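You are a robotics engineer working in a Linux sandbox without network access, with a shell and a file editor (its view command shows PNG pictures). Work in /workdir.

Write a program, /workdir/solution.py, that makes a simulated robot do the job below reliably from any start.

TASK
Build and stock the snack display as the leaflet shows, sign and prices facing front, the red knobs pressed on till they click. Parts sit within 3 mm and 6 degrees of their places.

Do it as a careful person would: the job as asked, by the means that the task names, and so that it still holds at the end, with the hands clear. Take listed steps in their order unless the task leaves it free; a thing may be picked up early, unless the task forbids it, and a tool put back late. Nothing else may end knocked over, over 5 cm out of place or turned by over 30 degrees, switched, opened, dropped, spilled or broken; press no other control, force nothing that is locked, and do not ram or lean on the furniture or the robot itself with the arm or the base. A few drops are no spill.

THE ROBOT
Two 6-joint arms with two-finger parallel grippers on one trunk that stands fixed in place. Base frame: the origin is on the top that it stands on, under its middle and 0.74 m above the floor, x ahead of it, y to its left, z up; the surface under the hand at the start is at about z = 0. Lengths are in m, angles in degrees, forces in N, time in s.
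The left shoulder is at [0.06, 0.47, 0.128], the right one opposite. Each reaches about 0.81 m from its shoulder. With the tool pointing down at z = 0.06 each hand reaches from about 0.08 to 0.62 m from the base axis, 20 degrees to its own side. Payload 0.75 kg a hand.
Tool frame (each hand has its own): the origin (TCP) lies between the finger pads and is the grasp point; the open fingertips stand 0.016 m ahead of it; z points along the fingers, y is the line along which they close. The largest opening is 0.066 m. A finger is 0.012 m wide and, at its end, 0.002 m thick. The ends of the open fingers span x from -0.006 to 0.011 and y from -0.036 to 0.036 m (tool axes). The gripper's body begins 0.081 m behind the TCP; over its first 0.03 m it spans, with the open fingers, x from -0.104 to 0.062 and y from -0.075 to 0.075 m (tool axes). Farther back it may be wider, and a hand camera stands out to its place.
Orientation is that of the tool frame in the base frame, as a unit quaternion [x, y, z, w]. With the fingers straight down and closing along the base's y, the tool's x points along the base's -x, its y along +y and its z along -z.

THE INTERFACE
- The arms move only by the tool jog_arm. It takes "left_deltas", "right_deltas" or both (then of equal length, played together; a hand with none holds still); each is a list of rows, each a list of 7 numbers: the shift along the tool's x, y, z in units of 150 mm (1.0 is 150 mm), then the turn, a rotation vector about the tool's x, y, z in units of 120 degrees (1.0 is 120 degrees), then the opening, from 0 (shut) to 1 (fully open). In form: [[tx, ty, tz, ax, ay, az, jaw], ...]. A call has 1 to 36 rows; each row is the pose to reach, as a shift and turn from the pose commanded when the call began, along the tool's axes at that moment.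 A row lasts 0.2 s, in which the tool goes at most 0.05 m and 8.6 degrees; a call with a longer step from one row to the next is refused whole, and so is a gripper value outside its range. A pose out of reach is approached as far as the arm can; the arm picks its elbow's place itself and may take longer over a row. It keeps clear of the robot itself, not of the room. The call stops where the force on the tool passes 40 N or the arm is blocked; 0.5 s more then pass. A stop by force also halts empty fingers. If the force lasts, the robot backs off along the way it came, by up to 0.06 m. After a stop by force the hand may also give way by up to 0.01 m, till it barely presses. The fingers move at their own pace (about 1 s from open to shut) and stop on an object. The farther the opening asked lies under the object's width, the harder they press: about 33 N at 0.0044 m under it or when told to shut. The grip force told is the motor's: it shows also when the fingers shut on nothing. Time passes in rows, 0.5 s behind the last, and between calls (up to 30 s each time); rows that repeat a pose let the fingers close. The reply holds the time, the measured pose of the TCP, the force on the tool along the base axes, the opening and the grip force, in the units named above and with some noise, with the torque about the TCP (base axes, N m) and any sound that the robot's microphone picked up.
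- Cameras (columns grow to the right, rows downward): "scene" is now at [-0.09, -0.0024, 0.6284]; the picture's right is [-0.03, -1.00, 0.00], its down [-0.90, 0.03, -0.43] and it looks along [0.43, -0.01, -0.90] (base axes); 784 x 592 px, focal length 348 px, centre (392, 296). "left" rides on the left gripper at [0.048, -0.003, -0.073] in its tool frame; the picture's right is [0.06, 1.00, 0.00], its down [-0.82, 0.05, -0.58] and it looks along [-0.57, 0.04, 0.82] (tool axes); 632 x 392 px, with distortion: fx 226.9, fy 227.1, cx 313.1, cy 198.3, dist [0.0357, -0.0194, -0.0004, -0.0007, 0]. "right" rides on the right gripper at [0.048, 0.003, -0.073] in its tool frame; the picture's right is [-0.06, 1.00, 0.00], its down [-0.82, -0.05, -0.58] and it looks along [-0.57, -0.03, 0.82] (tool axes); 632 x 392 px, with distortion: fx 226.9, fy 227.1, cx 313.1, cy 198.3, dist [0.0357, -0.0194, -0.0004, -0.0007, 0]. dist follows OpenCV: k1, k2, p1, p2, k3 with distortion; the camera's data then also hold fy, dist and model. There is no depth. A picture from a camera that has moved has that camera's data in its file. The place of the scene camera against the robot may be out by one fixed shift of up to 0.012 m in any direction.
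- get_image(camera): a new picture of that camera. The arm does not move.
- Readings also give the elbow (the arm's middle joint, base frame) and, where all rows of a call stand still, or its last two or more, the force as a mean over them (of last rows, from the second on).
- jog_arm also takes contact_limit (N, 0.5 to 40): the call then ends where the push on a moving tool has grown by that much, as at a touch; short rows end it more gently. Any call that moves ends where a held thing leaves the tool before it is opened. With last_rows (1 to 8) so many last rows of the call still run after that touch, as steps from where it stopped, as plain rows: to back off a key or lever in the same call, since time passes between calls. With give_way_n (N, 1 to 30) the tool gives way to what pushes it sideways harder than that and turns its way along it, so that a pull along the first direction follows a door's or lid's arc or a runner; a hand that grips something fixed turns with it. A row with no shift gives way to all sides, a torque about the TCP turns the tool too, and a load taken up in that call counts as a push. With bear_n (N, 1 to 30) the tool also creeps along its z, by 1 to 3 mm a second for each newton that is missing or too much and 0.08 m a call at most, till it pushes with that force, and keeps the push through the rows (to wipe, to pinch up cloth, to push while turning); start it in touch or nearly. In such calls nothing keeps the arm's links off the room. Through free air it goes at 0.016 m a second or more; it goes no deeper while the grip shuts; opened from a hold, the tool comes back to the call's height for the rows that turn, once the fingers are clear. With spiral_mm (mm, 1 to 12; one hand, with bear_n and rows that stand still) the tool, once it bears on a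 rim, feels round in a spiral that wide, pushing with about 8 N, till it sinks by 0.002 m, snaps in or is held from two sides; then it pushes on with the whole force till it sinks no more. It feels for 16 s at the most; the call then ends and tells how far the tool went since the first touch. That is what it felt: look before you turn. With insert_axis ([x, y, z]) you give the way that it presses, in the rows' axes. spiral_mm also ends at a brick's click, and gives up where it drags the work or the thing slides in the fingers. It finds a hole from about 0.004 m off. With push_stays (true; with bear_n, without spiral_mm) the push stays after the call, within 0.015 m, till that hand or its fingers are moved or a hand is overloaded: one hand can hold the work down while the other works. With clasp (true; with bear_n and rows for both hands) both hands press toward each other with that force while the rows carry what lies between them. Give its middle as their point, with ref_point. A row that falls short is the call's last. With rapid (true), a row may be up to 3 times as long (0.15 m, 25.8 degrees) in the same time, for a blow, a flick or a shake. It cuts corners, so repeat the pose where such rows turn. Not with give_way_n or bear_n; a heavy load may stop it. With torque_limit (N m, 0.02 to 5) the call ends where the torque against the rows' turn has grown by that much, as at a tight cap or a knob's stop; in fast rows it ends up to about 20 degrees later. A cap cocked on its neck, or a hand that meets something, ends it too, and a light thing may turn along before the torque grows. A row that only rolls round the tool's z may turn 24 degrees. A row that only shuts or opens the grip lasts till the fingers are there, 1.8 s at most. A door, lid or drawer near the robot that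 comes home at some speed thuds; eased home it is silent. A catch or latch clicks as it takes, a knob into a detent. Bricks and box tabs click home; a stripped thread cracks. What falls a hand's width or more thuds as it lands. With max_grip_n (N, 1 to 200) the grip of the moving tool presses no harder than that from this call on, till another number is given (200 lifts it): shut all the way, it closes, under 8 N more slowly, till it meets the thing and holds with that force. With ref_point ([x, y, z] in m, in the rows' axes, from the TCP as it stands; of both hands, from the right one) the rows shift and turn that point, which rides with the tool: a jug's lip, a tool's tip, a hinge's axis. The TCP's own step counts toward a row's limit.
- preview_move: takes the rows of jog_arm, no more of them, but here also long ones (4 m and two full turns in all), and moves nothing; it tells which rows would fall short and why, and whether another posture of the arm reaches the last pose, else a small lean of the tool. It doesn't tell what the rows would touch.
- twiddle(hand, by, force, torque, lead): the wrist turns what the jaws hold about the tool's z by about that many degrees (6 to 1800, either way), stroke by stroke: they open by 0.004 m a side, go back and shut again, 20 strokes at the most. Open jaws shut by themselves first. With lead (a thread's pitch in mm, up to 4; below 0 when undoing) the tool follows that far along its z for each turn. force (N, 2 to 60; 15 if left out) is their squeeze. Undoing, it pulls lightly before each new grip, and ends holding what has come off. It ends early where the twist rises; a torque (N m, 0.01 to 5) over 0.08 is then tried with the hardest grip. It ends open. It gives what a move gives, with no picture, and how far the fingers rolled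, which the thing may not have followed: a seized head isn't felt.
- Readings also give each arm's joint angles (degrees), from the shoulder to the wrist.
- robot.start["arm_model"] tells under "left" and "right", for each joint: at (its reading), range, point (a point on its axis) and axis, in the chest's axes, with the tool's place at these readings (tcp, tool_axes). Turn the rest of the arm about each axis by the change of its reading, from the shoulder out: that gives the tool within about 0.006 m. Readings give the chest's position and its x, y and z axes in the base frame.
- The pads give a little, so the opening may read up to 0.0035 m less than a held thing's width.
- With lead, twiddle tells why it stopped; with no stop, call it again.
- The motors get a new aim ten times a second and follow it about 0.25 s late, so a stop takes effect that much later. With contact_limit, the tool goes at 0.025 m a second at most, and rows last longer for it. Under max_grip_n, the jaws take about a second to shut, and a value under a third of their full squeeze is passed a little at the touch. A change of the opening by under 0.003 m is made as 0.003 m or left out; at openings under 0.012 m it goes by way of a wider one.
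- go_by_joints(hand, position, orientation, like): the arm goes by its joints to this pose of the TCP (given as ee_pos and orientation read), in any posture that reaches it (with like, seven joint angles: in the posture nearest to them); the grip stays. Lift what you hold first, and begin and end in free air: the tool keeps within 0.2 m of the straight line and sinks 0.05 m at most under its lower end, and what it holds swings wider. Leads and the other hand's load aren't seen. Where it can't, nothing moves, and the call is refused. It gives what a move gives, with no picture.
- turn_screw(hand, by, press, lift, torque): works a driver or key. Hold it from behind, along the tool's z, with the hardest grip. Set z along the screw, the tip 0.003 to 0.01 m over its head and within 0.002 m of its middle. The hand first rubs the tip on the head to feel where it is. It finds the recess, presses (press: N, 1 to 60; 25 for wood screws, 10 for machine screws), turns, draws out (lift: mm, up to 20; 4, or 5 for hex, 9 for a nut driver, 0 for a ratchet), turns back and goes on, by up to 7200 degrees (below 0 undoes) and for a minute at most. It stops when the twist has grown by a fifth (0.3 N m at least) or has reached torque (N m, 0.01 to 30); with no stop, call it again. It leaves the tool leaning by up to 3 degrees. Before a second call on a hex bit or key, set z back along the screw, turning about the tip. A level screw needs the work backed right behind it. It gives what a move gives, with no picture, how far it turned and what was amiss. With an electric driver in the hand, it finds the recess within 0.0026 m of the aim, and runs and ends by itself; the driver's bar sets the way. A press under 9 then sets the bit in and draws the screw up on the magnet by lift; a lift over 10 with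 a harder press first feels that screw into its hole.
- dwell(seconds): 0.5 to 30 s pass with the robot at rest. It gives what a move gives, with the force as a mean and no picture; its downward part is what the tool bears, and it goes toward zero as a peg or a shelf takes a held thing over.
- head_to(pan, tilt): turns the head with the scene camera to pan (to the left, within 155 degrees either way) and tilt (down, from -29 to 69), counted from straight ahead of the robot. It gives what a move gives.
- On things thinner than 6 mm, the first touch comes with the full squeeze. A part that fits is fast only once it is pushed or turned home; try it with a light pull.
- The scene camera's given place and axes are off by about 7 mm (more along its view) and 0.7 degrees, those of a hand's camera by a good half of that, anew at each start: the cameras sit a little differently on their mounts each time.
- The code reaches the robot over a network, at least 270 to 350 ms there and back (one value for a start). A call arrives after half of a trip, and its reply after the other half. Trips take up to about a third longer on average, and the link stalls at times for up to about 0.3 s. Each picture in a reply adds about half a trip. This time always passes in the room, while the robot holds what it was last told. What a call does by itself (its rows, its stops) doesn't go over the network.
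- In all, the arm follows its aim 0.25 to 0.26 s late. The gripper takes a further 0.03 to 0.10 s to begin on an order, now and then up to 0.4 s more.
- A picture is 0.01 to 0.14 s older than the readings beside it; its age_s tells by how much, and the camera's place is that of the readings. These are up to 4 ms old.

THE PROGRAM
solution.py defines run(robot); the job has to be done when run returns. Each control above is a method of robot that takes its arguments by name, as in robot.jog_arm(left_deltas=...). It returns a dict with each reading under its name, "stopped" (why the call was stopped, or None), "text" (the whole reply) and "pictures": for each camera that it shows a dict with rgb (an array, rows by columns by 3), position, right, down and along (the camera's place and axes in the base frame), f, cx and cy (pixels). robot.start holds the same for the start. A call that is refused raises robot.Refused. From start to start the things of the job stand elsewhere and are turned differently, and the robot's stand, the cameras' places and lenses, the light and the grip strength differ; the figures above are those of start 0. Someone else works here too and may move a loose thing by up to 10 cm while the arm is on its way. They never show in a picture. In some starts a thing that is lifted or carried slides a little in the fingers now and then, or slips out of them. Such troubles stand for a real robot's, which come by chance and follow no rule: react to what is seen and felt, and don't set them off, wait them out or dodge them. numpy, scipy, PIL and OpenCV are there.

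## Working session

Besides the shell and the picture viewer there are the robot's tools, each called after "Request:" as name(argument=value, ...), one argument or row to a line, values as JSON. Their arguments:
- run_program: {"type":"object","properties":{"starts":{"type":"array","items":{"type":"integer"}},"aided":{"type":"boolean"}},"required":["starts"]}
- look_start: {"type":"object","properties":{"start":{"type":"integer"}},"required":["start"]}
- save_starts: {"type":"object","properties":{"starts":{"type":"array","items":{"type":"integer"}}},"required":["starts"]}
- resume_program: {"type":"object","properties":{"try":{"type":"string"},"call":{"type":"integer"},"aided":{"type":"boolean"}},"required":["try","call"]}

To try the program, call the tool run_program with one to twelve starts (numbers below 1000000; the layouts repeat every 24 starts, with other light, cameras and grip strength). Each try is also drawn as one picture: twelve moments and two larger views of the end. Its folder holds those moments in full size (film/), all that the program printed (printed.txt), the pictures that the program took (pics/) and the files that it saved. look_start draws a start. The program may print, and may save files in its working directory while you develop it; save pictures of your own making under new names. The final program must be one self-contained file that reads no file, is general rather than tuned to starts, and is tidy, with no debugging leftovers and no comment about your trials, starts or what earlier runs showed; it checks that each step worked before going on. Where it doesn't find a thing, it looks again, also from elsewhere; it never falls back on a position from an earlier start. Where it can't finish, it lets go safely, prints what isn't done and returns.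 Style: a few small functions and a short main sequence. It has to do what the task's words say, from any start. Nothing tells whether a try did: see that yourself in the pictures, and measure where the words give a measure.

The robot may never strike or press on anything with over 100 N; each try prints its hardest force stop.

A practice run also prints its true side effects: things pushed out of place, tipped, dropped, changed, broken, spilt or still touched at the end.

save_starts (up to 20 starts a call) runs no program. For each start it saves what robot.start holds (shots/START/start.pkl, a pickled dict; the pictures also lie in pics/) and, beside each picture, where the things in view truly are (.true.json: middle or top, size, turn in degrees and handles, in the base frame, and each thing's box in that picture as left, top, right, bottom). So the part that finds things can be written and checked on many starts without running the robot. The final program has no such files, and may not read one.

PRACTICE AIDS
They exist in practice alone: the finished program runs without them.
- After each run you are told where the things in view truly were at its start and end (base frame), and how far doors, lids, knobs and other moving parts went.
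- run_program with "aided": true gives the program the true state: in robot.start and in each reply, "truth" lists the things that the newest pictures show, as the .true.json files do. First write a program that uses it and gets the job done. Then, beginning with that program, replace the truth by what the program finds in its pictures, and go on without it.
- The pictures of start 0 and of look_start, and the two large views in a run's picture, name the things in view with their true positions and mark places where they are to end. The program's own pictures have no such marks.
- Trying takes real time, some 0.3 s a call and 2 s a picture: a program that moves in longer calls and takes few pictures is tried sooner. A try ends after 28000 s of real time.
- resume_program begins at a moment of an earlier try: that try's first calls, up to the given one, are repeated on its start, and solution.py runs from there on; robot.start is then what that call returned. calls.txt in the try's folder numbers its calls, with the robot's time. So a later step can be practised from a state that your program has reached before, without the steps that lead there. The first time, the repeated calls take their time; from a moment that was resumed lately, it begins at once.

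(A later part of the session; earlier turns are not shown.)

```bash
cd /workdir; cat src/e_world.py
```

```text
# ---------------------------------------------------------------- the things in the room, and the survey that finds them

def balls(rows):
    return np.array(rows, float) * MM


PALM_BALLS = balls([(-2, y, -92, 21) for y in (-60, -36, -12, 12, 36, 60)] + [
    (-14, 0, -113, 31), (20, 0, -97, 12), (34, 0, -85, 9), (52, 0, -82, 13), (-74, 0, -112, 29), (-98, 0, -112, 28),
    (-50, 0, -122, 22), (-5, 0, -155, 40), (0, 0, -200, 42)])
FINGER_BALLS = balls([(x, 1, 15, 1) for x in (1, 5, 9.5)] + [(x, 2.9, 8, 2.3) for x in (-1, 4.5, 10)]
                     + [(x, 5, 0, 3.5) for x in (-2.5, 4, 10.5)] + [(x, 7.5, -10, 5) for x in (-5, 3, 11)]
                     + [(x, 10.8, -22, 7) for x in (-7.5, 2, 11.5)] + [(x, 14, -35, 9.5) for x in (-11, 1, 12)]
                     + [(x, 18, z, 13) for x in (-16, 0, 15) for z in (-52, -68)])
BODY_BLOCKS = np.array([post(45, 0, 30), post(32, 0, 700)]
                       + [b for s in (-1, 1) for b in (post(105, 0, 25, 60, s * 470), post(70, 0, 165, 60, s * 470), block(160, 110, 0, 60, -70, s * 470))])
RESTING = {kind: [np.eye(4)] + [spin(axis, angle * DEG) for axis, angle in others] for kind, others in {
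    'plinth': (), 'mast': [(X, 91)], 'header': [(X, 90), (X, -90), (X, 180)], 'knob': [(X, 105)], 'riser': [(X, 90)],
    'shelf': [(X, 90), (X, 180)], 'bag': [(X, 90), (Y, 90)], 'tag': [(X, 90), (X, -90), (X, 180), (Y, 90), (Y, -90)]}.items()}


PRINTS = {'tag': (11, 7, (18, 25), (5, 9)), 'header': (45, 3, (36, 46), (23, 28))}
PALM = slice(len(PALM_BALLS))
FINGERS, LINKS = slice(PALM.stop, PALM.stop + 2 * len(FINGER_BALLS)), slice(-11, -2)


def finger_frames(width):
    return [shift(y=width / 2), np.diag([1.0, -1, 1, 1]) @ shift(y=width / 2)]


def arm_balls(side, q, width):
    """Middles and radii of balls that hold an arm; the palm's come first, then the fingers', then the links'."""
    frames = links(side, q)
    hand = np.vstack([PALM_BALLS[:, :3]] + [carry(T, FINGER_BALLS[:, :3]) for T in finger_frames(width)])
    forearm, upper = np.outer(np.linspace(0, 0.26, 7), [0, 0, 1]), np.outer([0.29, 0.22, 0.15, 0.08], [0, 0, 1])
    return (np.concatenate([carry(frames[-1], hand), carry(frames[2], forearm), carry(frames[1], upper)], -2),
            np.r_[PALM_BALLS[:, 3], FINGER_BALLS[:, 3], FINGER_BALLS[:, 3], np.full(11, 0.04)])


def lay(shape, T):
    """Shifts a turned shape so that it rests on the table, its middle over the origin."""
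    middle = carry(T, shape.middle[None])[0]
    return shift(-middle[X], -middle[Y], -carry(T, shape.corners)[:, Z].min()) @ T


class Camera(Frame):
    def __init__(self, belief, parent, local, cov):
        super().__init__(belief, parent, local, cov)
        self.nominal, self.gain = local, np.ones(3, np.float32)


class World:
    def __init__(self, joints, pictures):
        self.belief = belief = Filter()
        self.tools = {side: Tool(belief, side, joints[side]) for side in SIDES}
        self.widths = dict.fromkeys(SIDES, OPENING)
        self.cameras = {side: Camera(belief, tool, inv(tool.pose()) @ pose_of_picture(pictures[side]), doubt(3, 4, 0.4, 0.4))
                        for side, tool in self.tools.items()}
        self.cameras['scene'] = Camera(belief, None, pose_of_picture(pictures['scene']), doubt(8, 10, 0.7, 0.7))
        self.parts = [Part(belief, *entry) for entry in KIT]
        self.plinth, self.leaflet_foot = self.parts[0], None

    def known(self, but=()):
        return [part for part in self.parts if part.known and part not in but]

    def picture(self, name, data):
        camera = self.cameras[name]
        picture = Picture(data, camera)
        if camera.parent:
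            camera.parent.move_to(inverse(name, pose_of_picture(data) @ inv(camera.nominal)))
        else:
            camera.local, camera.nominal = pose_of_picture(data) @ inv(camera.nominal) @ camera.local, pose_of_picture(data)
            self.cover_robot(picture)
        return picture

    def align_camera(self, picture):
        """Finds how a hand's camera sits on its mount, from the outline of the fingers."""
        tool = picture.camera.parent
        M, rows, cov = self.belief.relation(tool, picture.camera)
        fit = Fit(picture, fingers(self.widths[tool.side]), 'dark', M, cov + doubt(1.5, 1.5, 0.2, 0.2))
        if fit.count and fit.edges > 0.7:
            damping = np.linalg.inv(np.eye(6) + fit.information @ doubt(0.5, 0.5, 0.5, 0.5))
            self.belief.update(rows, damping @ fit.information, damping @ fit.pull)

    def cover_robot(self, picture):
        """Marks the pixels of the scene picture that the robot may fill."""
        M = inv(picture.camera.pose())
        for side, tool in self.tools.items():
            middles, radii = arm_balls(side, tool.q, self.widths[side])
            for seen, radius in zip(carry(M, middles), radii):
                if seen[Z] > 0.1:
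                    cv2.circle(picture.covered, picture.project(seen).astype(int), int(picture.focal * (radius + 0.012) / seen[Z]), 1, -1)
        for x, y, z, dx, dy, dz, radius in np.delete(BODY_BLOCKS, 1, 0):
            corners = faces_of(prism(rect(2 * dx, 2 * dy, x, y, radius) / MM, 0, 2 * dz / MM))[0].reshape(-1, 3)
            cv2.fillConvexPoly(picture.covered, cv2.convexHull(picture.project(carry(M, corners)).astype(np.int32)), 1)

    def screens(self, picture, part, reach=0.4):
        """The convex solids that may stand between the camera and a part."""
        C, found = picture.camera.pose(), []
        for other in self.known([part]):
            N = inv(other.pose()) @ C
            if norm(other.middle() - part.middle()) < reach:
                axes = np.vstack([np.eye(3), -np.eye(3)])
                found += [(np.c_[axes, axes @ b[:3] + np.tile(b[3:6], 2)], N, -0.4 * MM) for b in other.shape.blocks]
        tool = picture.camera.parent
        if tool:
            found += [(planes, picture.camera.local, 0.7 * MM) for planes in fingers(self.widths[tool.side], True).planes]
        return found

    def fit(self, picture, part, draws=500):
        M, _, cov = self.belief.relation(part, picture.camera)
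        return Fit(picture, part.shape, part.colour, M, cov, self.screens(picture, part), draws)

    def accept(self, picture, part, fit):
        self.belief.update(self.belief.relation(part, picture.camera)[1], fit.information, fit.pull)
        if part.kind in PRINTS and not part.parent:
            part.print_votes += self.print_vote(picture, part)
            if part.print_votes < 0:
                part.print_votes *= -1
                part.turn(spin(Z, np.pi))

    def print_vote(self, picture, part):
        """Above 0 where the face in view agrees with the believed front: print is paler than the bare colour beside it."""
        M, (half_width, y, printed, bare) = inv(picture.camera.pose()) @ part.pose(), PRINTS[part.kind]
        eye = inv(M)[:3, 3]
        front, squareness, chromas = -np.sign(eye[Y]), abs(unit(eye - part.shape.middle)[Y]), []
        for heights in (printed, bare):
            points = np.stack(np.meshgrid(np.linspace(-half_width, half_width, 12), -front * y, np.linspace(*heights, 4)), -1).reshape(-1, 3)
            seen = carry(M, points * MM)
            shown = picture.shows(picture.project(seen))
            for planes, N, margin in self.screens(picture, part):
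                shown &= ~behind(planes, N[:3, 3], carry(N, seen), margin + 2 * MM)
            if shown.mean() < 0.6 or squareness < 0.25:
                return 0.0
            chromas.append(np.ptp(np.log(lookup(picture.rgb, picture.project(seen[shown])[None])[0].mean(0) + 8)))
        part.paleness = 1 - chromas[0] / chromas[1]
        return front * np.clip((1 - chromas[0] / chromas[1] - 0.1) / 0.1, -1, 1) * min(0.5 * squareness / norm(eye), 1.5)

    def track(self, picture, subjects=()):
        """Fits the known parts in view; tells for each whether it is there, or leaves it out where the picture cannot tell."""
        views, verdicts = [], {}
        for part in self.known():
            outline = Outline(picture, part.shape, inv(picture.camera.pose()) @ part.pose(), self.screens(picture, part))
            if len(outline) > 15 and (part in subjects or len(outline) > 0.3 * outline.whole):
                views.append((len(outline) * (2 if part in subjects else 1), part))
        parts = [part for _, part in sorted(views, key=lambda view: -view[0])]
        parts = [part for k, part in enumerate(parts) if k < 8 or part in subjects or not picture.camera.parent]
        for part in parts + [part for part in parts if part in subjects]:
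            if not verdicts.get(part):
                fit = part.fit = self.fit(picture, part)
                if fit.count and fit.edges > (0.42 if fit.paint > 0.25 or part.kind == 'plinth' else 0.58) and fit.surprise < 40:
                    self.accept(picture, part, fit)
                    verdicts[part] = True
                elif fit.count > 25 and fit.shown > 0.2:
                    verdicts[part] = False
        return verdicts


def on_table(picture, pixels):
    C = picture.camera.pose()
    rays = np.c_[(pixels - picture.centre) / picture.focal, np.ones(len(pixels))] @ C[:3, :3].T
    return C[:3, 3] - rays * C[Z, 3] / rays[:, 2:]


def find_leaflet(world, picture):
    """The pixels of the two ends of the leaflet's foot: the near edge of the large white patch beyond the parts."""
    cell = 4 * MM
    grid = np.stack(np.meshgrid(np.arange(0.4, 1.0, cell), np.arange(-0.6, 0.6, cell), [0], indexing='ij'), -1)[:, :, 0]
    pixels = picture.project(carry(inv(picture.camera.pose()), grid))
    paper = picture.tint('white') + picture.tint('black')
    erase(paper, picture, world.plinth)
    white = lookup(paper, pixels) * picture.shows(pixels) > 0.5
    white = cv2.morphologyEx(white.astype(np.uint8), cv2.MORPH_CLOSE, np.ones((3, 3)))
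    _, labels, stats, _ = cv2.connectedComponentsWithStats(cv2.morphologyEx(white, cv2.MORPH_OPEN, np.ones((5, 5))))
    bright = [lookup(picture.tint('white'), pixels)[labels == k].sum() * (stats[k, 1] + stats[k, 3] > 0.45 / cell) for k in range(1, len(stats))]
    if not bright or max(bright) * cell ** 2 < 0.02:
        return None
    hull = cv2.convexHull(grid[labels == 1 + np.argmax(bright)][:, :2].astype(np.float32))[:, 0]
    a, b = min(zip(hull, np.roll(hull, -1, 0)), key=lambda ends: ends[1][Y] - ends[0][Y] + 2 * abs(ends[1][X] - ends[0][X]) + 2 * ends[0][X])
    ends = hull[abs((hull - a) @ (unit(b - a)[::-1] * [1, -1])) < 0.02]
    ends = a + np.outer(np.sort((ends - a) @ unit(b - a))[[0, -1]], unit(b - a))
    return picture.project(carry(inv(picture.camera.pose()), np.c_[ends, [0, 0]]))


def leaflet_block(world):
    """The pose and block that hold the leaning leaflet."""
    left, right = on_table(*world.leaflet_foot)
    T = shift(*(left + right) / 2) @ spin(Z, np.arctan2(*(right - left)[1::-1])) @ spin(X, -18 * DEG)
    return T, block(norm(right - left) / MM + 30, 150, -5, 325, y=70)


def free_table(world, step):
    """A grid over the table top."""
    grid = np.stack(np.meshgrid(np.arange(-0.08, 0.72, step), np.arange(-0.62, 0.62, step), [0]), -1).reshape(-1, 3)
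    if world.leaflet_foot:
        T, b = leaflet_block(world)
        local = carry(inv(T), grid)
        grid = grid[(abs(local[:, X]) > b[3] + 0.2 * local[:, Y]) | (local[:, Y] < -0.012)]
    return grid


def likely_poses(picture, evidence, shape, resting, grid, count):
    """The places and turns on the table in which the shape covers the most evidence."""
    M = inv(picture.camera.pose())
    samples = shape.points[RANDOM.choice(len(shape.points), 60)] * 0.85 + shape.middle * 0.15
    evidence = evidence - 0.8 * cv2.blur(evidence.clip(0), (int(1500 * np.ptp(shape.corners, axis=0)[Y]) + 15,) * 2)
    found = []
    for k, rest in enumerate(resting):
        rest = lay(shape, rest)
        middles = picture.project(carry(M, grid + carry(rest, shape.middle[None])))
        near = lookup(cv2.dilate(cv2.blur(evidence, (3, 3)), np.ones((9, 9))), middles[:len(middles) // 2 * 2].reshape(2, -1, 2)).ravel() > 0.2
        places = grid[:len(near)][near & picture.shows(middles[:len(near)])]
        places = places[RANDOM.permutation(len(places))[:2500]]
        turns = [0] if not shape.turns and not k else np.arange(0, 360 if k or shape.turns == 1 else 180, 10) * DEG
        for T in spin(Z, turns) @ rest if len(places) else ():
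            pixels = picture.project(carry(M, places[:, None] + carry(T, samples)))
            marks = (lookup(evidence, pixels) * picture.shows(pixels)).mean(1)
            found += [(marks[i], shift(*places[i]) @ T) for i in np.argsort(-marks)[:60]]
    chosen = []
    for mark, T in sorted(found, key=lambda entry: -entry[0]):
        if mark < 0.02 or len(chosen) == count:
            break
        if all(norm(carry(T, shape.middle[None]) - carry(U, shape.middle[None])) > 0.018 or norm(step_of(inv(U) @ T)[3:]) > 25 * DEG for U in chosen):
            chosen.append(T)
    return chosen


def erase(image, picture, part):
    for hull in part.shape.hulls:
        ring = cv2.convexHull(picture.project(carry(inv(picture.camera.pose()) @ part.pose(), hull)).round().astype(np.int32))
        cv2.fillConvexPoly(image, ring, 0)
        cv2.polylines(image, [ring], True, 0, 3)


def detect(world, picture, part, upright=True, least=0.45):
    """Looks for a part anywhere on the table, among the pixels that no known part explains."""
    evidence = picture.tint(part.colour) - picture.tint('table')
    positive = evidence.clip(0)
    for other in world.known([part]):
        erase(positive, picture, other)
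    evidence = positive + evidence.clip(None, 0)
    screens, C, fits = world.screens(picture, part, np.inf), picture.camera.pose(), []
    grid = free_table(world, 0.008 if part.kind == 'plinth' else 0.004)
    for T in likely_poses(picture, evidence, part.shape, RESTING[part.kind][:1 if upright else None], grid, 6):
        A = adjoint(inv(T) @ shift(*carry(T, part.shape.middle[None])[0]))
        fit = Fit(picture, part.shape, part.colour, inv(C) @ T, A @ doubt(4, 1.5, 0.4, 7) @ A.T, screens, 150)
        if fit.count:
            fresh = lookup(positive, (fit.outline.pixels - 2 * fit.outline.normals)[None])[0][fit.outline.outer].mean()
            fits.append((fit.edges * min(1, 1.5 * fresh) * min(1, 0.4 + fit.shown), fit))
    mark, fit = max(fits, key=lambda entry: entry[0], default=(0, None))
    part.mark = mark
    if mark < least:
        return False
    T = C @ fit.pose
    rest = min((lay(part.shape, R) for R in RESTING[part.kind]), key=lambda R: norm(R[Z, :3] - T[Z, :3]))
    turn = T[:3, :3] @ rest[:3, :3].T
    part.stand(shift(*carry(T, part.shape.middle[None])[0, :2]) @ spin(Z, np.arctan2(turn[Y, X], turn[X, X])) @ rest, 30, 20)
    world.accept(picture, part, retarget(fit, inv(C) @ part.pose()))
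    return True


def retarget(fit, M):
    """States a fit's finding relative to another prior pose."""
    fit.pull = fit.pull - fit.information @ (fit.step - step_of(inv(M) @ fit.pose))
    return fit
```

```bash
cd /workdir; cat src/f_plan.py src/g_arm.py
```

```text
# ---------------------------------------------------------------- planning: grips, places to regrip, and ways between them

LIFT, PICK_PLAY, PUT_PLAY, REGRIP = 35 * MM, 7 * MM, 2.5 * MM, 2.5
ALIKE = {kind: spin(Z, np.arange(0, 360, 360 if kind in PRINTS else 180 if shape.turns else 15) * DEG) for kind, shape in SHAPES.items()}


class Grip:
    """A pose of the tool on a part, with the fingers' opening there, and how far back they are clear of the part."""

    def __init__(self, kind, pose, width, cost):
        self.pose, self.width, self.cost = pose, width, cost
        points = carry(inv(pose), SHAPES[kind].points)
        between = abs(points[:, X] - 2 * MM) < 10 * MM - 0.3 * points[:, Z].clip(-0.06, 0)
        self.back = np.clip(26 * MM - points[between, Z].min(), 25 * MM, 60 * MM)
        self.sound = np.all(Room([(inv(pose), b) for b in SHAPES[kind].blocks]).gaps(PALM_BALLS[:, :3]) > PALM_BALLS[:, 3] + 4 * MM)


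def hold(width, spots, ahead, headings, leans, cost=0.0, best=0):
    """Grips that pinch the spots (x, z) with the fingers' point ahead of the TCP; with a lean above 0 the camera is on top."""
    return [(shift(x * MM, 0, z * MM) @ spin(Z, heading * DEG) @ spin(Y, np.pi + lean * DEG) @ shift(-2 * MM, 0, -ahead * MM),
             width * MM, cost + ((lean - best) / 50) ** 2) for x, z in spots for heading in headings for lean in leans]


def both(x, z):
    return [(-x, z), (x, z)]


LEANS, SLIGHT = range(-60, 61, 10), range(-30, 31, 10)
HOLDS = {
    'mast': hold(18, [(0, 75), (0, 100), (0, 130)], 0, [0], range(40, 91, 10), best=60)
            + hold(18, [(0, 130)], 0, [0], range(-70, -39, 10), 2, best=-50) + hold(12, [(0, 195)], 0, [0], LEANS, 8),
    'header': hold(6, [(0, 40)], 0, [0, 180], LEANS) + hold(6, both(35, 40), 0, [0, 180], LEANS, 0.3) + hold(6, both(65, 40), 0, [0, 180], LEANS, 1),
    'knob': hold(27, [(0, 18.5)], 3, [0], LEANS),
    'riser': hold(28, [(0, 30)], 3, [0], LEANS),
    'shelf': hold(40, [(0, 16)], 5, [0], LEANS) + hold(40, both(33, 16), 5, [0], LEANS, 0.3) + hold(40, both(66, 16), 5, [0], LEANS, 3)
             + hold(13, both(33, 20), 8, [90], SLIGHT, 1) + hold(27.5, both(106.25, 20), 8, [90], SLIGHT, 4),
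    'bag': hold(52, [(0, 45)], 5, [90], LEANS) + hold(52, [(0, 68)], 8, [90], LEANS, 0.3) + hold(26, [(0, 33)], 5, [0], LEANS, 0.5)
           + hold(3.3, [(0, 76.5)], 11, [0], range(-50, 51, 10), 2),
    'tag': hold(36, [(0, 25)], 8, [90, 270], LEANS) + hold(36, [(0, 27)], 11, [90, 270], range(-15, 16, 5), 1) + hold(14, [(0, 25)], 8, [0, 180], LEANS, 0.3),
}


def opening_for(width, play):
    return min(width + 2 * play, OPENING)


class Room:
    """The blocks that a moving arm has to keep clear of."""

    def __init__(self, placed):
        blocks = np.array([b for _, b in placed])
        self.frames = inv(np.array([T for T, _ in placed]) @ shift(*blocks[:, :3].T)).astype(np.float32)
        self.halves, self.radii = blocks[:, None, 3:6].astype(np.float32), blocks[:, 6:].astype(np.float32)

    @classmethod
    def of(cls, world, but=()):
        placed = [(np.eye(4), b) for b in BODY_BLOCKS] + [(part.pose(), b) for part in world.known(but) for b in part.shape.blocks]
        return cls(placed + [leaflet_block(world)] if world.leaflet_foot else placed)

    def distances(self, points, chosen):
        beyond = abs(carry(self.frames[chosen], points.astype(np.float32))) - self.halves[chosen]
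        x, y, z = beyond[..., X] + self.radii[chosen], beyond[..., Y] + self.radii[chosen], beyond[..., Z]
        flat = np.hypot(x.clip(0), y.clip(0)) + np.minimum(np.maximum(x, y), 0) - self.radii[chosen]
        return np.hypot(flat.clip(0), z.clip(0)) + np.minimum(np.maximum(flat, z), 0)

    def gaps(self, points):
        """How far each point is from the nearest block, as long as that is under 0.08 m."""
        flat = points.reshape(-1, 3)
        middle = flat.mean(0)
        near = self.distances(middle[None], slice(None))[:, 0] < norm(flat - middle).max() + 0.08
        return self.distances(flat, near).min(0, initial=1).reshape(points.shape[:-1])


def arm_gaps(room, side, q, width, floor=0.0):
    """The least gap of the palm and links, and that of the fingers."""
    middles, radii = arm_balls(side, q, width)
    gaps = [np.minimum(room.gaps(middles[..., k, :]), middles[..., k, Z] - floor) - radii[k] for k in (PALM, FINGERS, LINKS)]
    return np.minimum(gaps[0].min(-1), gaps[2].min(-1)), gaps[1].min(-1)


def strain(q):
    """Grows towards the ends of the joints' ranges, and has no end beyond them."""
    near = np.exp(-np.minimum(q - JOINT_LOW, JOINT_HIGH - q).clip(0) / (np.array([3, 5, 10, 10, 8, 10]) * DEG)).sum(-1)
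    return np.where(within_limits(q), near, np.inf)


GRIPS = {kind: [grip for grip in (Grip(kind, *entry) for entry in entries) if grip.sound] for kind, entries in HOLDS.items()}


class Use:
    """How a hand takes or leaves a part at a place: with which grip, from which side of the part, and at what cost."""

    def __init__(self, side, grip, turn=None, cost=np.inf):
        self.side, self.grip, self.turn, self.cost = side, grip, turn, cost


def readings(world, side, T):
    tool = world.tools[side]
    return inverse(side, T) - tool.offsets(tool.q)


def rate(world, room, part, place, side, grip, rise=LIFT, play=PICK_PLAY):
    """The best way to use a grip at a place: free and easy on the joints, also on the ways back and up."""
    T = place @ ALIKE[part.kind] @ grip.pose
    stations = np.stack([T, T @ shift(z=-grip.back / 2), T @ shift(z=-grip.back), shift(z=rise / 2) @ T, shift(z=rise) @ T], 1)
    q = readings(world, side, stations)
    costs = strain(q).max(1) + np.where(np.ptp(q, axis=1).max(1) < 60 * DEG, 0, np.inf)
    chosen = np.argsort(costs)[:np.isfinite(costs).sum()][:12]
    if not len(chosen):
        return Use(side, grip)
    palm, tips = (gaps.min(1) for gaps in arm_gaps(room, side, inverse(side, stations[chosen]), opening_for(grip.width, play)))
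    costs = np.where((palm > 3 * MM) & (tips > 0), costs[chosen] + 3 * np.exp(-abs(palm) / (10 * MM)) + 3 * np.exp(-abs(tips) / (2 * MM)), np.inf)
    return Use(side, grip, ALIKE[part.kind][chosen[costs.argmin()]], costs.min())


class Move:
    """One hand takes the part, and leaves it at its seat or at a spot on the table."""

    def __init__(self, cost, take, leave, spot=None):
        self.cost, self.side, self.grip, self.pick_turn, self.put_turn, self.spot = cost, take.side, take.grip, take.turn, leave.turn, spot


def cheapest(options):
    return min(options, key=lambda option: option.cost)


def plan_move(world, part, goal, rise):
    """The next move that gets a part to its goal, by way of a free spot on the table if no one grip suits both ends."""
    room, choices = Room.of(world, [part]), list(itertools.product(SIDES, GRIPS[part.kind]))
    takes = [rate(world, room, part, part.pose(), *choice) for choice in choices]
    leaves = [rate(world, room, part, goal, *choice, rise, PUT_PLAY) for choice in choices]
    for take, leave in zip(takes, leaves):
        take.cost, leave.cost = take.cost + 0.3 * take.grip.cost, 2 * leave.cost + 0.7 * leave.grip.cost
    if np.isinf(cheapest(leaves).cost):
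        raise Trouble(f'no hand can bring the {part} to its place')
    if np.isinf(cheapest(takes).cost):
        raise Trouble(f'no hand can take the {part}')
    best = cheapest(Move(take.cost + leave.cost, take, leave) for take, leave in zip(takes, leaves))
    for _ in range(4):
        if best.cost > cheapest(takes).cost + cheapest(leaves).cost + REGRIP + 1.5:
            best = cheapest([best] + regrips(world, room, part, takes, leaves))
        if best.cost < FAR_FETCHED:
            break
    if np.isinf(best.cost):
        raise Trouble(f'there is no room to grip the {part} anew')
    return best


FAR_FETCHED = 50


def regrips(world, room, part, takes, leaves):
    """Moves to free spots, each with the cost of going on from there; a spot that leads no further is a last resort."""
    spots, ends = free_spots(world, room, part), []
    for uses in (takes, leaves):
        uses = [use for use in uses if np.isfinite(use.cost)]
        places = spots[:, None] @ ALIKE[part.kind][::1 + len(ALIKE[part.kind]) // 8]
        ends.append((uses, np.array([use.cost + strain(readings(world, use.side, places @ use.grip.pose)).min(1) for use in uses])))
    detour = FAR_FETCHED + 20 * norm(spots[:, :3, 3] - world.plinth.middle())
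    hopes = ends[0][1].min(0) + np.minimum(ends[1][1].min(0), detour) + RANDOM.exponential(0.5, len(spots))
    moves = []
    for k in np.argsort(hopes)[:min(14, np.isfinite(hopes).sum())]:
        best = []
        for uses, costs in ends:
            rated = [(uses[i], rate(world, room, part, spots[k], uses[i].side, uses[i].grip)) for i in np.argsort(costs[:, k] + RANDOM.random(len(uses)))[:7]]
            best.append(min(((far.cost + here.cost, far, here) for far, here in rated), key=lambda entry: entry[0]))
        moves.append(Move(best[0][0] + REGRIP + min(best[1][0], detour[k]), *best[0][1:], spots[k]))
    return moves


def free_spots(world, room, part, count=400):
    """Upright poses of the part on the table with free room around it, drawn mostly from where both arms reach."""
    grid = free_table(world, 0.01)
    grid = grid[(grid[:, X] > 0.05) & (grid[:, X] < 0.6) & (abs(grid[:, Y]) < 0.44)]
    grid = grid[np.argsort(abs(grid[:, Y]) - RANDOM.gumbel(0, 0.1, len(grid)))[:4 * count]]
    spots = shift(*grid.T) @ spin(Z, RANDOM.uniform(0, 2 * np.pi, len(grid)))
    foot = part.shape.outline[part.shape.outline[:, Z] < 8 * MM][::2]
    return spots[room.gaps(carry(spots, foot)).min(1) > 15 * MM][:count]


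def viewpoints(world, side, target, count, toward=None):
    """Easy, free poses of the hand, well apart, from which its camera sees a point ahead of the fingers."""
    turns = spin(Z, RANDOM.uniform(0, 2 * np.pi, 600)) @ spin(Y, np.pi + RANDOM.uniform(-50, 40, 600) * DEG)
    T = shift(*target) @ turns @ shift(x=-0.005, z=-RANDOM.uniform(0.12, 0.25, 600))
    q = inverse(side, T)
    T, q = T[strain(q) < 0.7], q[strain(q) < 0.7]
    clear = np.minimum(*arm_gaps(Room.of(world), side, q, OPENING, 0.075)) > 45 * MM if len(q) else []
    T, q, chosen = T[clear], q[clear], []
    costs = strain(q) + 0.2 * norm(q - world.tools[side].q) + 3 * norm(T[:, :3, 3] - target) + 2 * (1 + T[:, Z, Z])
    for _ in range(min(count, len(q))):
        chosen.append(costs.argmin())
        costs = costs + 3 * np.exp(-norm(q - q[chosen[-1]]) / (45 * DEG))
    return T[chosen]


class Route:
    """Finds a way through the joints' space that keeps the arm and its load clear of everything."""

    MARGIN = 25 * MM

    def __init__(self, world, side, width, load=None, floor=0.075):
        self.side, self.width, self.floor, self.room = side, width, floor, Room.of(world, [load])
        self.cargo = carry(load.local, load.shape.outline) if load else None

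    def gaps(self, q):
        gaps = np.minimum(*arm_gaps(self.room, self.side, q, self.width, self.floor))
        if self.cargo is not None:
            points = carry(forward(self.side, q), self.cargo)
            gaps = np.minimum(gaps, np.minimum(self.room.gaps(points), points[..., Z] - self.floor + 0.03).min(-1))
        return gaps

    def free(self, a, b):
        q = np.linspace(a, b, 2 + int(abs((b - a) * [1, 1, 0.9, 0.5, 0.5, 0.3]).sum() / (2.2 * DEG)))
        for some in (q[len(q) // 2:][:1], *np.array_split(q, 1 + len(q) // 12)):
            tips = forward(self.side, some)[:, :3, 3]
            needed = np.min([gap + 0.25 * norm(tips - end) - 0.002 for end, gap in self.ends], 0).clip(None, self.MARGIN)
            if np.any(self.gaps(some) < needed):
                return False
        return True

    def way_out(self, q, direction):
        """The straight way from a posture, along a direction, till the hand is well clear."""
        path = inverse(self.side, shift(*np.outer(np.arange(0, 0.14, 0.01), direction).T) @ forward(self.side, q))
        path = path[:np.argmin(np.r_[True, within_limits(path[1:]) & (abs(np.diff(path, axis=0)).max(1) < 12 * DEG), False])]
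        gaps = self.gaps(path).clip(None, 0.8 * self.MARGIN)
        gaps = gaps[:np.argmax(np.r_[gaps < min(gaps[0], 4 * MM) - 2 * MM, True])]
        return list(path[:1 + np.argmax(gaps > gaps.max() - 2 * MM)])

    def detour(self, start, goal):
        """A random posture near the way from start to goal, mostly higher and drawn in."""
        while True:
            share = RANDOM.choice([0, 1, RANDOM.random()])
            q = start + share * (goal - start)
            if RANDOM.random() < 0.5:
                q = inverse(self.side, shift(*RANDOM.normal([0, 0.02 * SIDES[self.side], 0.07], 0.05)) @ forward(self.side, q))
            else:
                q = q + RANDOM.normal([0, -14, 0, 0, 0, 0], [10, 12, 15, 15, 15, 15]) * DEG
            if within_limits(q):
                return q

    def between(self, start, goal):
        """Grows a tree from each end till they meet, and returns the waypoints after start."""
        self.ends = [(forward(self.side, q)[:3, 3], self.gaps(q[None])[0]) for q in (start, goal)]
        if self.free(start, goal):
            return [goal]
        trees, found = ([[start]], [[goal]]), []
        for attempt in range(400):
            q = self.detour(start, goal)
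            joined = []
            for tree in trees:
                nearest = sorted(tree, key=lambda branch: length(branch + [q]) + norm(branch[-1] - q))[:3]
                joined.append(next((branch for branch in nearest if self.free(branch[-1], q)), None))
                tree += [joined[-1] + [q]] if joined[-1] else []
            if all(joined):
                found.append(joined[0] + [q] + joined[1][::-1])
            if len(found) > 2 or (found and attempt > 40):
                return min(found, key=length)[1:]
        raise Trouble(f'the {self.side} arm finds no free way')


def length(path):
    return norm(np.diff(path, axis=0)).sum()


# ---------------------------------------------------------------- moving an arm

class Arm:
    """Drives one arm by its joint readings. Each joint trails its aim by some slack, so the aims lead by as much."""

    SLACK = np.array([0.15, 0.9, 0.5, 0.3, 0.33, 0.15]) * DEG

    def __init__(self, robot, world, side):
        self.robot, self.world, self.side, self.tool = robot, world, side, world.tools[side]
        self.aim, self.jaw, self.load, self.reply = self.tool.q.copy(), 1.0, None, robot.start

    def jog(self, aims, **options):
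        """Plays the aims as rows; returns why the arm stopped short, if it did."""
        while len(aims):
            steps = step_of(inv(forward(self.side, self.aim)) @ forward(self.side, aims[:36]))
            count = np.argmax(np.r_[norm(steps[:, 3:]) > 160 * DEG, True])
            rows = np.c_[steps[:, :3] / 0.15, steps[:, 3:] / (120 * DEG), np.full(len(steps), self.jaw)][:count]
            self.reply = reply = self.robot.jog_arm(**{f'{self.side}_deltas': rows.tolist()}, **options)
            self.tool.move_to(joints_in(reply, self.side))
            self.world.widths[self.side] = reply[f'{self.side}_width']
            reason = reply['stopped'] or next((key for key in reply if 'out of reach' in key), None)
            if reason:
                self.aim = self.tool.q.copy()
                return reason
            self.aim, aims = aims[count - 1], aims[count:]
        return None

    def rows_through(self, aims, pace):
        """Spreads the way through the aims over rows that are short enough."""
        rows = []
        for a, b in zip([self.aim] + aims, aims):
            shares = np.linspace(0, 1, 40)
            T = forward(self.side, a + np.outer(shares, b - a))
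            steps = step_of(inv(T[:-1]) @ T[1:])
            walked = np.r_[0, np.cumsum(np.maximum(norm(steps[:, :3]) / 0.046, norm(steps[:, 3:]) / (8 * DEG)) + 1e-9)] / pace
            rows += list(a + np.outer(np.interp(np.linspace(0, walked[-1], 2 + int(walked[-1]))[1:], walked, shares), b - a))
        return np.array(rows)

    def follow(self, path, pace=1.0, ease=True, free=True, **options):
        """Takes the joints through the readings in path, and leaves them at ease or ready to go on the same way."""
        path = np.vstack([self.tool.q, *path])
        if not np.isfinite(path).all():
            raise Trouble(f'the {self.side} arm cannot reach that far')
        ways = (np.diff(path, axis=0) / (0.08 * DEG)).clip(-1, 1)
        aims = list(path + np.vstack([ways[:1], ways]) * self.SLACK)
        reason = self.jog(self.rows_through(aims + [aims[-1], path[-1]] * ease, pace), **options)
        if free and not reason:
            self.aim = self.aim + 0.7 * abs(ways[-1]) * (self.tool.q - path[-1])
        return reason

    def must_follow(self, path, pace=1.0, ease=True):
        reason = self.follow(path, pace, ease)
        if reason:
            raise Trouble(f'the {self.side} arm was {reason}')

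    def line(self, T, step=12 * MM, start=None):
        """The readings along the straight line to a true pose of the tool."""
        here = self.tool.pose() if start is None else start
        way = step_of(inv(here) @ T)
        count = 1 + int(max(norm(way[:3]) / step, norm(way[3:]) / (4 * DEG)))
        return [self.tool.reading_for(here @ motion(way * k / count)) for k in range(1, count + 1)]

    def approach(self, T, way, within, ease=True):
        """Comes in to a pose along a way, and does so anew while it misses sideways; every move scatters a little."""
        for tries in range(4):
            start = shift(*-way * (1 if tries == 0 else 8 * MM / norm(way))) @ T
            self.must_follow(self.line(start) + self.line(T, start=start), ease=ease)
            miss = self.miss = self.tool.pose()[:3, 3] - T[:3, 3]
            if norm(np.cross(miss, unit(way))) < within * (1 + 0.2 * tries) and abs(miss @ unit(way)) < 2 * MM:
                return

    def press(self, force, spiral=0.0, rows=2):
        """Bears straight down, feeling round for a hole if a spiral is given."""
        options = dict(spiral_mm=spiral / MM) if spiral else {}
        axis = -forward(self.side, self.aim)[:3, :3].T @ forward(self.side, self.tool.q)[:3, :3] @ self.tool.pose()[Z, :3]
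        start, aim = self.tool.q, self.aim
        self.jog(np.array([aim] * rows), bear_n=force, insert_axis=axis.tolist(), **options)
        self.aim = aim + self.tool.q - start

    def travel(self, T, floor=0.075):
        """Backs out of where it is, and goes round everything till it stands clear on the way in to a pose."""
        route, goal = Route(self.world, self.side, self.world.widths[self.side], self.load, floor), self.tool.reading_for(T)
        if not np.isfinite(goal).all():
            raise Trouble(f'the {self.side} arm cannot reach that far')
        offsets = [self.tool.offsets(q) for q in (self.tool.q, goal)]
        out, back = (route.way_out(q + offset, np.eye(3)[Z] if self.load else -forward(self.side, q + offset)[:3, Z])
                     for q, offset in zip((self.tool.q, goal), offsets))
        self.must_follow([q - self.tool.offsets(q) for q in out[1:] + route.between(out[-1], back[-1])])

    def park(self, floor=0.075):
        T = shift(0.25, 0.45 * SIDES[self.side], 0.28) @ spin(Y, np.pi)
        if abs(inverse(self.side, T) - self.tool.q).max() > 10 * DEG:
            self.travel(T, floor)

    def rise(self):
        """Lifts the hand over the tallest part, before anything is known of the table."""
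        q = self.tool.q.copy()
        while forward(self.side, q)[Z, 3] < 0.28:
            q[1] -= DEG
        self.must_follow([q])

    def grip(self, width, **options):
        """Moves the fingers alone, and returns their opening."""
        self.jaw = width / OPENING
        self.jog(np.array([self.aim] * 2), **options)
        return self.world.widths[self.side]

    def hold(self, part, grip):
        """Lets a part ride on the hand; the pads have centred and squared it."""
        part.attach(self.tool)
        part.loosen(np.diag(np.square([0.5 * MM, 4 * MM, 0.5 * MM, 3 * DEG, 1 * DEG, 4 * DEG])), self.tool.pose())
        A = adjoint(grip)
        part.pin(self.tool, inv(grip), A @ np.diag(np.square([9 * MM, 0.5 * MM, 9 * MM, 0.7 * DEG, 9 * DEG, 0.7 * DEG])) @ A.T)
        self.load = part

    def release(self, width, play):
        self.load = None
        self.grip(opening_for(width, play))

    def back_off(self, distance):
        self.must_follow(self.line(self.tool.pose() @ shift(z=-distance)))


def joints_in(reply, side):
    return inverse(side, pose(Rotation.from_quat(reply[f'{side}_orientation']), reply[f'{side}_ee_pos']))
```

```bash
cd /workdir; cat src/h_job.py dev/log.py dev/lenient.py
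```

```text
# ---------------------------------------------------------------- the job

class Seat:
    """Where a part goes in. Its mouth lies amid one or two points (mm) of the parts that bear it; it sinks by depth from there."""

    def __init__(self, name, kind, bearers, depth, colour=None):
        self.name, self.kind, self.bearers, self.depth, self.colour = name, kind, bearers, depth * MM, colour
        self.part = None

    def mouth(self, world):
        points = np.array([carry(seat.part.pose(), np.array([point]) * MM)[0] for seat, point in self.bearers])
        T = world.plinth.pose()
        along = T[:3, :3].T @ (points[-1] - points[0])
        T[:3, 3] = points.mean(0)
        return T @ spin(Z, np.arctan2(along[Y], along[X] + 1e-9))

    def home(self, world):
        return self.mouth(world) @ shift(z=-self.depth)


def leaflet_steps(world):
    """The seats, in the order of the leaflet."""
    plinth, hands = Seat('plinth', 'plinth', [], 0), {'left': -1, 'right': 1}
    plinth.part = world.plinth
    masts = [Seat(f'{name} mast', 'mast', [(plinth, (s * MAST_X, MAST_Y, PLATE))], SOCKET) for name, s in hands.items()]
    header = Seat('header', 'header', [(mast, (0, 0, 208)) for mast in masts], 65)
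    knobs = [Seat(f'{name} knob', 'knob', [(mast, (0, 0, 208))], 10) for name, mast in zip(hands, masts)]
    risers = [Seat(f'{name} riser', 'riser', [(plinth, (s * PEG_X, REAR_ROW, 36))], 16) for name, s in hands.items()]
    shelves = {'lower': Seat('lower shelf', 'shelf', [(plinth, (s * PEG_X, FRONT_ROW, 36)) for s in (-1, 1)], 16),
               'upper': Seat('upper shelf', 'shelf', [(riser, (0, 0, 54)) for riser in risers], 14)}
    bags = [Seat(f'{row} {colour} bag', 'bag', [(shelves[row], (COLUMNS[colour] + s * 26, 0, 24)) for s in (-1, 1)], 16, colour)
            for row in ('upper', 'lower') for colour in ('green', 'pink', 'blue')]
    tags = [Seat(f'{colour} tag', 'tag', [(plinth, (x, TAG_ROW, PLATE))], 12, colour) for colour, x in COLUMNS.items()]
    return masts + [header] + knobs + risers + list(shelves.values()) + bags + tags


DOWN = -np.eye(3)[Z]


class Job:
    def __init__(self, robot):
        self.robot, start = robot, robot.start
        self.world = World({side: joints_in(start, side) for side in SIDES}, start['pictures'])
        self.arms = {side: Arm(robot, self.world, side) for side in SIDES}
        self.seats = leaflet_steps(self.world)
        for side in SIDES:
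            self.world.align_camera(self.world.picture(side, start['pictures'][side]))

    def snap(self, camera):
        return self.world.picture(camera, self.robot.get_image(camera=camera)['pictures'][camera])

    def look(self, arm, *subjects):
        """Takes a picture from a hand, and makes sure that the subjects are where they are thought to be."""
        for part in subjects:
            part.loosen(doubt(0.3, 0.15, 0.15, 0.2) if part.parent else doubt(0.3, 0, 0, 0.2), shift(*part.middle()))
        picture = self.snap(arm.side)
        verdicts = self.world.track(picture, subjects)
        for part in subjects:
            if verdicts.get(part) is False and not part.seated:
                raise Trouble(f'the {part} is not where it was')
        return verdicts

    def survey(self, floor=0.075):
        """Clears the view, and finds every part that is not in place."""
        for arm in self.arms.values():
            arm.park(floor)
        world = self.world
        picture = self.snap('scene')
        verdicts = world.track(picture, world.known())
        for part in world.parts:
            if not part.seated and not verdicts.get(part):
                detect(world, picture, part)
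            if not world.leaflet_foot and (foot := find_leaflet(world, picture)) is not None:
                world.leaflet_foot = picture, foot

    def begin(self):
        for arm in self.arms.values():
            arm.rise()
        self.robot.head_to(pan=0, tilt=58)
        self.survey(0.22)
        if not self.world.plinth.known:
            raise Trouble('the plinth is not to be seen')
        for side in SIDES:
            self.study(self.use(side), self.world.plinth, 3)

    def use(self, side):
        """Gets the other arm out of the way of this one."""
        self.arms['left' if side == 'right' else 'right'].park()
        return self.arms[side]

    def study(self, arm, part, count):
        """Looks at a part from a few sides, which also tells how the arm's readings are off."""
        for T in viewpoints(self.world, arm.side, part.middle(), count):
            arm.travel(T)
            self.look(arm, part)

    def choose(self, seat):
        """The part for a seat, and its next move."""
        world, moves, trouble = self.world, [], Trouble(f'no {seat.kind} is to be seen')
        for part in world.known():
            if part.kind == seat.kind and seat.colour in (None, part.colour) and not part.seated:
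                try:
                    moves.append((part, plan_move(world, part, seat.home(world), seat.depth + 8 * MM)))
                except Trouble as error:
                    trouble = error
        if not moves:
            raise trouble
        return min(moves, key=lambda entry: entry[1].cost)

    def pick(self, arm, part, move):
        def grasp():
            return part.pose() @ move.pick_turn @ move.grip.pose

        facing = part.pose()[:3, Y]
        arm.grip(opening_for(move.grip.width, PICK_PLAY))
        arm.travel(grasp() @ shift(z=-move.grip.back))
        self.look(arm, part)
        if norm(arm.tool.pose()[:3, 3] - (grasp() @ shift(z=-move.grip.back))[:3, 3]) > 25 * MM and facing @ part.pose()[:3, Y] > 0:
            arm.must_follow(arm.line(grasp() @ shift(z=-move.grip.back)))
            self.look(arm, part)
        if facing @ part.pose()[:3, Y] < 0:
            return False
        arm.approach(grasp(), grasp()[:3, Z] * move.grip.back, 1.8 * MM)
        width = arm.grip(0)
        if not move.grip.width - 4.5 * MM < width < move.grip.width + 3 * MM or width < 0.5 * MM:
            raise Trouble(f'the fingers shut on {width / MM:.0f} mm, which is not the {part}')
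        part.turn(move.pick_turn)
        arm.hold(part, move.grip.pose)
        arm.must_follow(arm.line(shift(z=LIFT) @ arm.tool.pose()))
        self.look(arm, part)
        return True

    def set_down(self, arm, part, move):
        """Leaves the part at a spot on the table."""
        def over(height):
            return shift(z=height) @ move.spot @ move.put_turn @ inv(part.local)

        arm.travel(over(LIFT))
        self.look(arm, part)
        arm.approach(over(3 * MM), DOWN * 15 * MM, 4 * MM, ease=False)
        arm.press(3, rows=4)
        T = part.pose()
        arm.release(move.grip.width, PICK_PLAY)
        part.turn(inv(move.put_turn))
        part.attach(None)
        part.loosen(doubt(1.5, 1.5, 3, 2))
        T = part.pose()
        part.pin(None, shift(*T[:2, 3]) @ spin(Z, np.arctan2(T[Y, X], T[X, X])), doubt(50, 0.2, 0.15, 50))
        arm.back_off(move.grip.back)
        self.look(arm, part)

    def insert(self, arm, part, seat, move):
        """Lines the part up over its seat and lets it in; where it stands on the rim, tries a little to the side."""
        world, subjects = self.world, [part] + list({bearer.part for bearer, _ in seat.bearers} | {self.world.plinth})

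        def over(height):
            return seat.mouth(world) @ shift(z=height) @ move.put_turn @ inv(part.local)

        def height():
            return (inv(seat.mouth(world)) @ part.pose())[Z, 3]

        arm.travel(over(8 * MM))
        self.look(arm, *subjects)
        for _ in range(4):
            arm.must_follow(arm.line(over(9 * MM)))
            self.look(arm, *subjects)
            arm.approach(over(2.5 * MM), DOWN * 7 * MM, 1.0 * MM, ease=False)
            self.probed(arm, part, seat, 'hover')
            arm.press(8, 3 * MM)
            self.probed(arm, part, seat, 'spiral')
            if seat.kind == 'knob':
                arm.press(25, rows=10)
                self.probed(arm, part, seat, 'pressed')
            self.look(arm, *subjects)
            self.probed(arm, part, seat, 'seen')
            if height() < -0.5 * seat.depth:
                return
            arm.follow(arm.line(shift(z=9 * MM - height()) @ arm.tool.pose(), 5 * MM))
        raise Trouble(f'the {part} does not go in')

    def probed(self, arm, part, seat, height):
        pass

    def leave(self, arm, part, seat, move):
        """Lets go of a part in its seat, and checks that it sits there."""
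        world = self.world
        arm.release(move.grip.width, PUT_PLAY)
        part.turn(inv(move.put_turn))
        part.attach(world.plinth)
        part.loosen(doubt(0.7, 1.5, 1.5, 1))
        arm.back_off(move.grip.back)
        self.look(arm, part, world.plinth)
        off = step_of(inv(seat.home(world)) @ part.pose())
        if norm(off[:3]) > 2.5 * MM or norm(off[3:5 + bool(part.shape.turns)]) > 4 * DEG:
            raise Trouble(f'the {part} sits {norm(off[:3]) / MM:.1f} mm and {norm(off[3:]) / DEG:.1f} degrees off')
        part.pin(world.plinth, inv(world.plinth.pose()) @ seat.home(world), doubt(0.4, 0.4, 0.3, 0.5))
        part.seated, seat.part = True, part

    def install(self, seat):
        for _ in range(6):
            part, move = self.choose(seat)
            arm = self.use(move.side)
            if not self.pick(arm, part, move):
                continue
            if move.spot is not None:
                self.set_down(arm, part, move)
                continue
            self.insert(arm, part, seat, move)
            return self.leave(arm, part, seat, move)
        raise Trouble(f'the {seat.kind} does not get nearer to its place')

    def build(self):
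        for seat in self.seats:
            if not seat.part:
                self.install(seat)
        self.survey()


def run(robot):
    job = Job(robot)
    job.begin()
    job.build()
# ---- development only
import os, pickle, sys, time, traceback, functools
np.set_printoptions(suppress=True, linewidth=200, precision=2)
DEV = dict(calls=0, t=0.0, shots=0, job=None)


class Pick(pickle.Pickler):
    def persistent_id(self, o):
        if isinstance(o, type) and globals().get(o.__name__) is o and o.__module__ == Job.__module__: return ('cls', o.__name__)
        if o is DEV.get('robot'): return ('robot', 0)
        if isinstance(o, Shape): return next(('shape', k) for k, s in SHAPES.items() if s is o)
        if isinstance(o, Fit): return ('none', 0)


class Unpick(pickle.Unpickler):
    def persistent_load(self, p):
        return {'cls': lambda: globals()[p[1]], 'robot': lambda: DEV.get('robot'), 'shape': lambda: SHAPES[p[1]], 'none': lambda: None}[p[0]]()


class Counted:
    def __init__(self, robot): self.__dict__.update(robot=robot, start=robot.start, Refused=robot.Refused)

    def __getattr__(self, name):
        def call(**k):
            r = getattr(self.robot, name)(**k); DEV['calls'] += 1; DEV['t'] = r.get('time', DEV['t'])
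            if name == 'get_image': DEV['raw'] = r['pictures'][k['camera']]
            if name not in ('get_image', 'preview_move'):
                with open('replies.txt', 'a') as f: f.write('#%d %s %s %s\n' % (DEV['calls'], name, {a: (len(b) if 'deltas' in a else b) for a, b in k.items()}, {a: b for a, b in r.items() if a not in ('text', 'pictures', 'truth')}))
                extra = {a: b for a, b in r.items() if b and a not in ('text', 'pictures', 'truth', 'time') and not a.startswith(('left_', 'right_', 'chest', 'head', 'left joints', 'right joints'))}
                if extra: say('   reply', extra)
            return r
        return call


def say(*a):
    with open('log.txt', 'a') as f: print('%4d %6.1f' % (DEV['calls'], DEV['t']), *a, file=f)


def six(T): x = step_of(T); return np.r_[x[:3] / MM, x[3:] / DEG].round(1)


def gripname(m):
    G = m.grip.pose; p = (G @ shift(x=2 * MM))[:3, 3] / MM
    return '%s w%d@%d,%d lean%d cost%.1f%s' % (m.side, m.grip.width / MM + .5, round(p[0]), round(p[2]), round(np.arctan2(G[2, 0], -G[2, 2]) / DEG), m.cost, '' if m.spot is None else ' to %s' % m.spot[:2, 3])


def wrap(cls, name, before=None, after=None):
    if not hasattr(cls, name): return
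    f = getattr(cls, name)

    @functools.wraps(f)
    def g(*a, **k):
        if before: before(*a, **k)
        try: r = f(*a, **k)
        except Trouble as t:
            if not getattr(t, 'said', 0): t.said = 1; say('TROUBLE in', name, ':', t)
            raise
        if after: after(r, *a, **k)
        return r
    setattr(cls, name, g)


def tracked(verdicts, w, p, subjects=()):
    DEV['shots'] += 1; k = 2 if p.camera.parent else 1
    im = cv2.resize(np.clip(p.rgb[:, :, ::-1], 0, 255).astype('u1'), None, fx=k, fy=k, interpolation=cv2.INTER_CUBIC)
    for a in w.known():
        for u in Outline(p, a.shape, inv(p.camera.pose()) @ a.pose(), w.screens(p, a)).pixels:
            cv2.circle(im, tuple(np.round((u + .5) * k - .5).astype(int)), 0, {True: (255, 255, 0) if a.colour != 'white' else (255, 0, 0), False: (0, 0, 255), None: (255, 0, 255)}[verdicts.get(a)], -1)
    cv2.imwrite('o%04d.jpg' % DEV['calls'], im)
    fits = DEV.pop('fits', {})
    say('   look', *['%s:%s' % (str(a).replace(' ', '_'), 'unseen' if a not in verdicts else '%s(e%.2f p%.2f s%.0f n%d d%.1f/%.1f)' % ('ok' if verdicts[a] else 'NO', fits[a].edges, fits[a].paint, fits[a].surprise, fits[a].count, norm(fits[a].step[:3]) / MM, norm(fits[a].step[3:]) / DEG)) for a in w.parts if (a in subjects and (p.camera.parent or not verdicts.get(a))) or verdicts.get(a) is False])


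def before_track(w, p, subjects=()):
    if os.path.exists('/workdir/dev/KEEP'):
        foot, w.leaflet_foot = w.leaflet_foot, None
        Pick(open('w%04d.pkl' % DEV['calls'], 'wb')).dump((w, {k: v for k, v in DEV.get('raw', {}).items() if k != 'rgb'}, p.camera, list(subjects))); w.leaflet_foot = foot


def keep_state(job, seat):
    say('=====', seat.name)
    Pick(open('state%04d.pkl' % DEV['calls'], 'wb')).dump(job)


wrap(World, 'track', before_track, tracked)
wrap(World, 'fit', None, lambda r, w, p, a, *_: DEV.setdefault('fits', {}).__setitem__(a, r))
wrap(World, 'print_vote', None, lambda r, w, p, a: r and say('   vote', a, round(r, 2), 'paleness %.2f' % a.paleness))
wrap(Job, 'install', keep_state)
wrap(Job, 'survey', lambda *a, **k: say('survey'), lambda r, j, *a, **k: say('   missing:', *[str(p) for p in j.world.parts if not p.known], '| loose:', *['%s%s' % (str(p).replace(' ', '_'), (p.middle() / MM).round().astype(int).tolist()) for p in j.world.known() if not p.seated]))
wrap(Job, 'study', None, lambda r, j, a, *_: say('   faults', a.side, (a.tool.offsets(a.tool.q) / DEG).round(1)))
wrap(Job, 'pick', lambda j, a, p, m: say('pick', p, (p.middle() / MM).round(), gripname(m)), lambda r, j, a, p, m: say('   in hand', six(m.grip.pose @ p.local) if p.parent is a.tool else None))
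wrap(Job, 'set_down', lambda *a: say('set down'))
wrap(Job, 'insert', lambda *a: say('insert'))
wrap(Job, 'leave', lambda j, a, p, s, m: say('leave; in hand', six(m.grip.pose @ p.local)))
wrap(Job, 'probed', lambda j, a, p, s, *h: say('   probed', six(inv(s.mouth(j.world)) @ p.pose() @ inv(DEV.get('turn', np.eye(4)))), 'F', a.reply[a.side + '_contact_force'], *h))
wrap(Job, 'insert', lambda j, a, p, s, m: DEV.update(turn=m.put_turn))
wrap(Arm, 'grip', None, lambda r, a, w, **k: say('   grip %.1f -> %.1f' % (w / MM, r / MM), a.reply[a.side + '_finger_force'], 'tool moved', ((a.tool.pose() - DEV['T0'])[:3, 3] / MM).round(1)))
wrap(Arm, 'approach', lambda *a, **k: DEV.update(c0=DEV['calls']), lambda r, a, T, *w, **k: say('   approached', six(inv(T) @ a.tool.pose()), 'in', DEV['calls'] - DEV['c0']))
wrap(Arm, 'back_off', lambda a, d: DEV.update(goal=a.tool.pose() @ shift(z=-d)), lambda r, a, d: say('   backed off', (a.tool.pose() - DEV['goal'])[:3, 3] / MM))
wrap(Arm, 'grip', lambda a, *_, **k: DEV.update(T0=a.tool.pose()))
for n in ('travel', 'must_follow'): wrap(Arm, n)
for n in ('look', 'choose'): wrap(Job, n)
final_run = run


def run(robot):
    DEV['robot'] = robot = Counted(robot); t0 = time.process_time()
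    for f in ('log.txt', 'replies.txt'): open(f, 'w')
    try:
        resume = open('/workdir/dev/RESUME').read().split() if os.path.exists('/workdir/dev/RESUME') else None
        if resume:
            DEV['calls'] = int(resume[1]); job = Unpick(open('/workdir/runs/%s/state%04d.pkl' % (resume[0], DEV['calls']), 'rb')).load()
            job.build()
        else: final_run(robot)
    except Exception: say(traceback.format_exc()); print(traceback.format_exc()[-300:])
    say('end; cpu %.0f' % (time.process_time() - t0))
strict_leave, strict_insert = Job.leave, Job.insert
def lenient_leave(self, arm, part, seat, move):
    try: strict_leave(self, arm, part, seat, move)
    except Trouble: part.seated, seat.part = True, part
    say('   sits', six(inv(seat.mouth(self.world)) @ part.pose()))
Job.leave = lenient_leave
wrap(Part, 'pin', lambda p, v, T, c: isinstance(v, Part) and say('   before pin', six(inv(v.pose() @ T) @ p.pose())))
```

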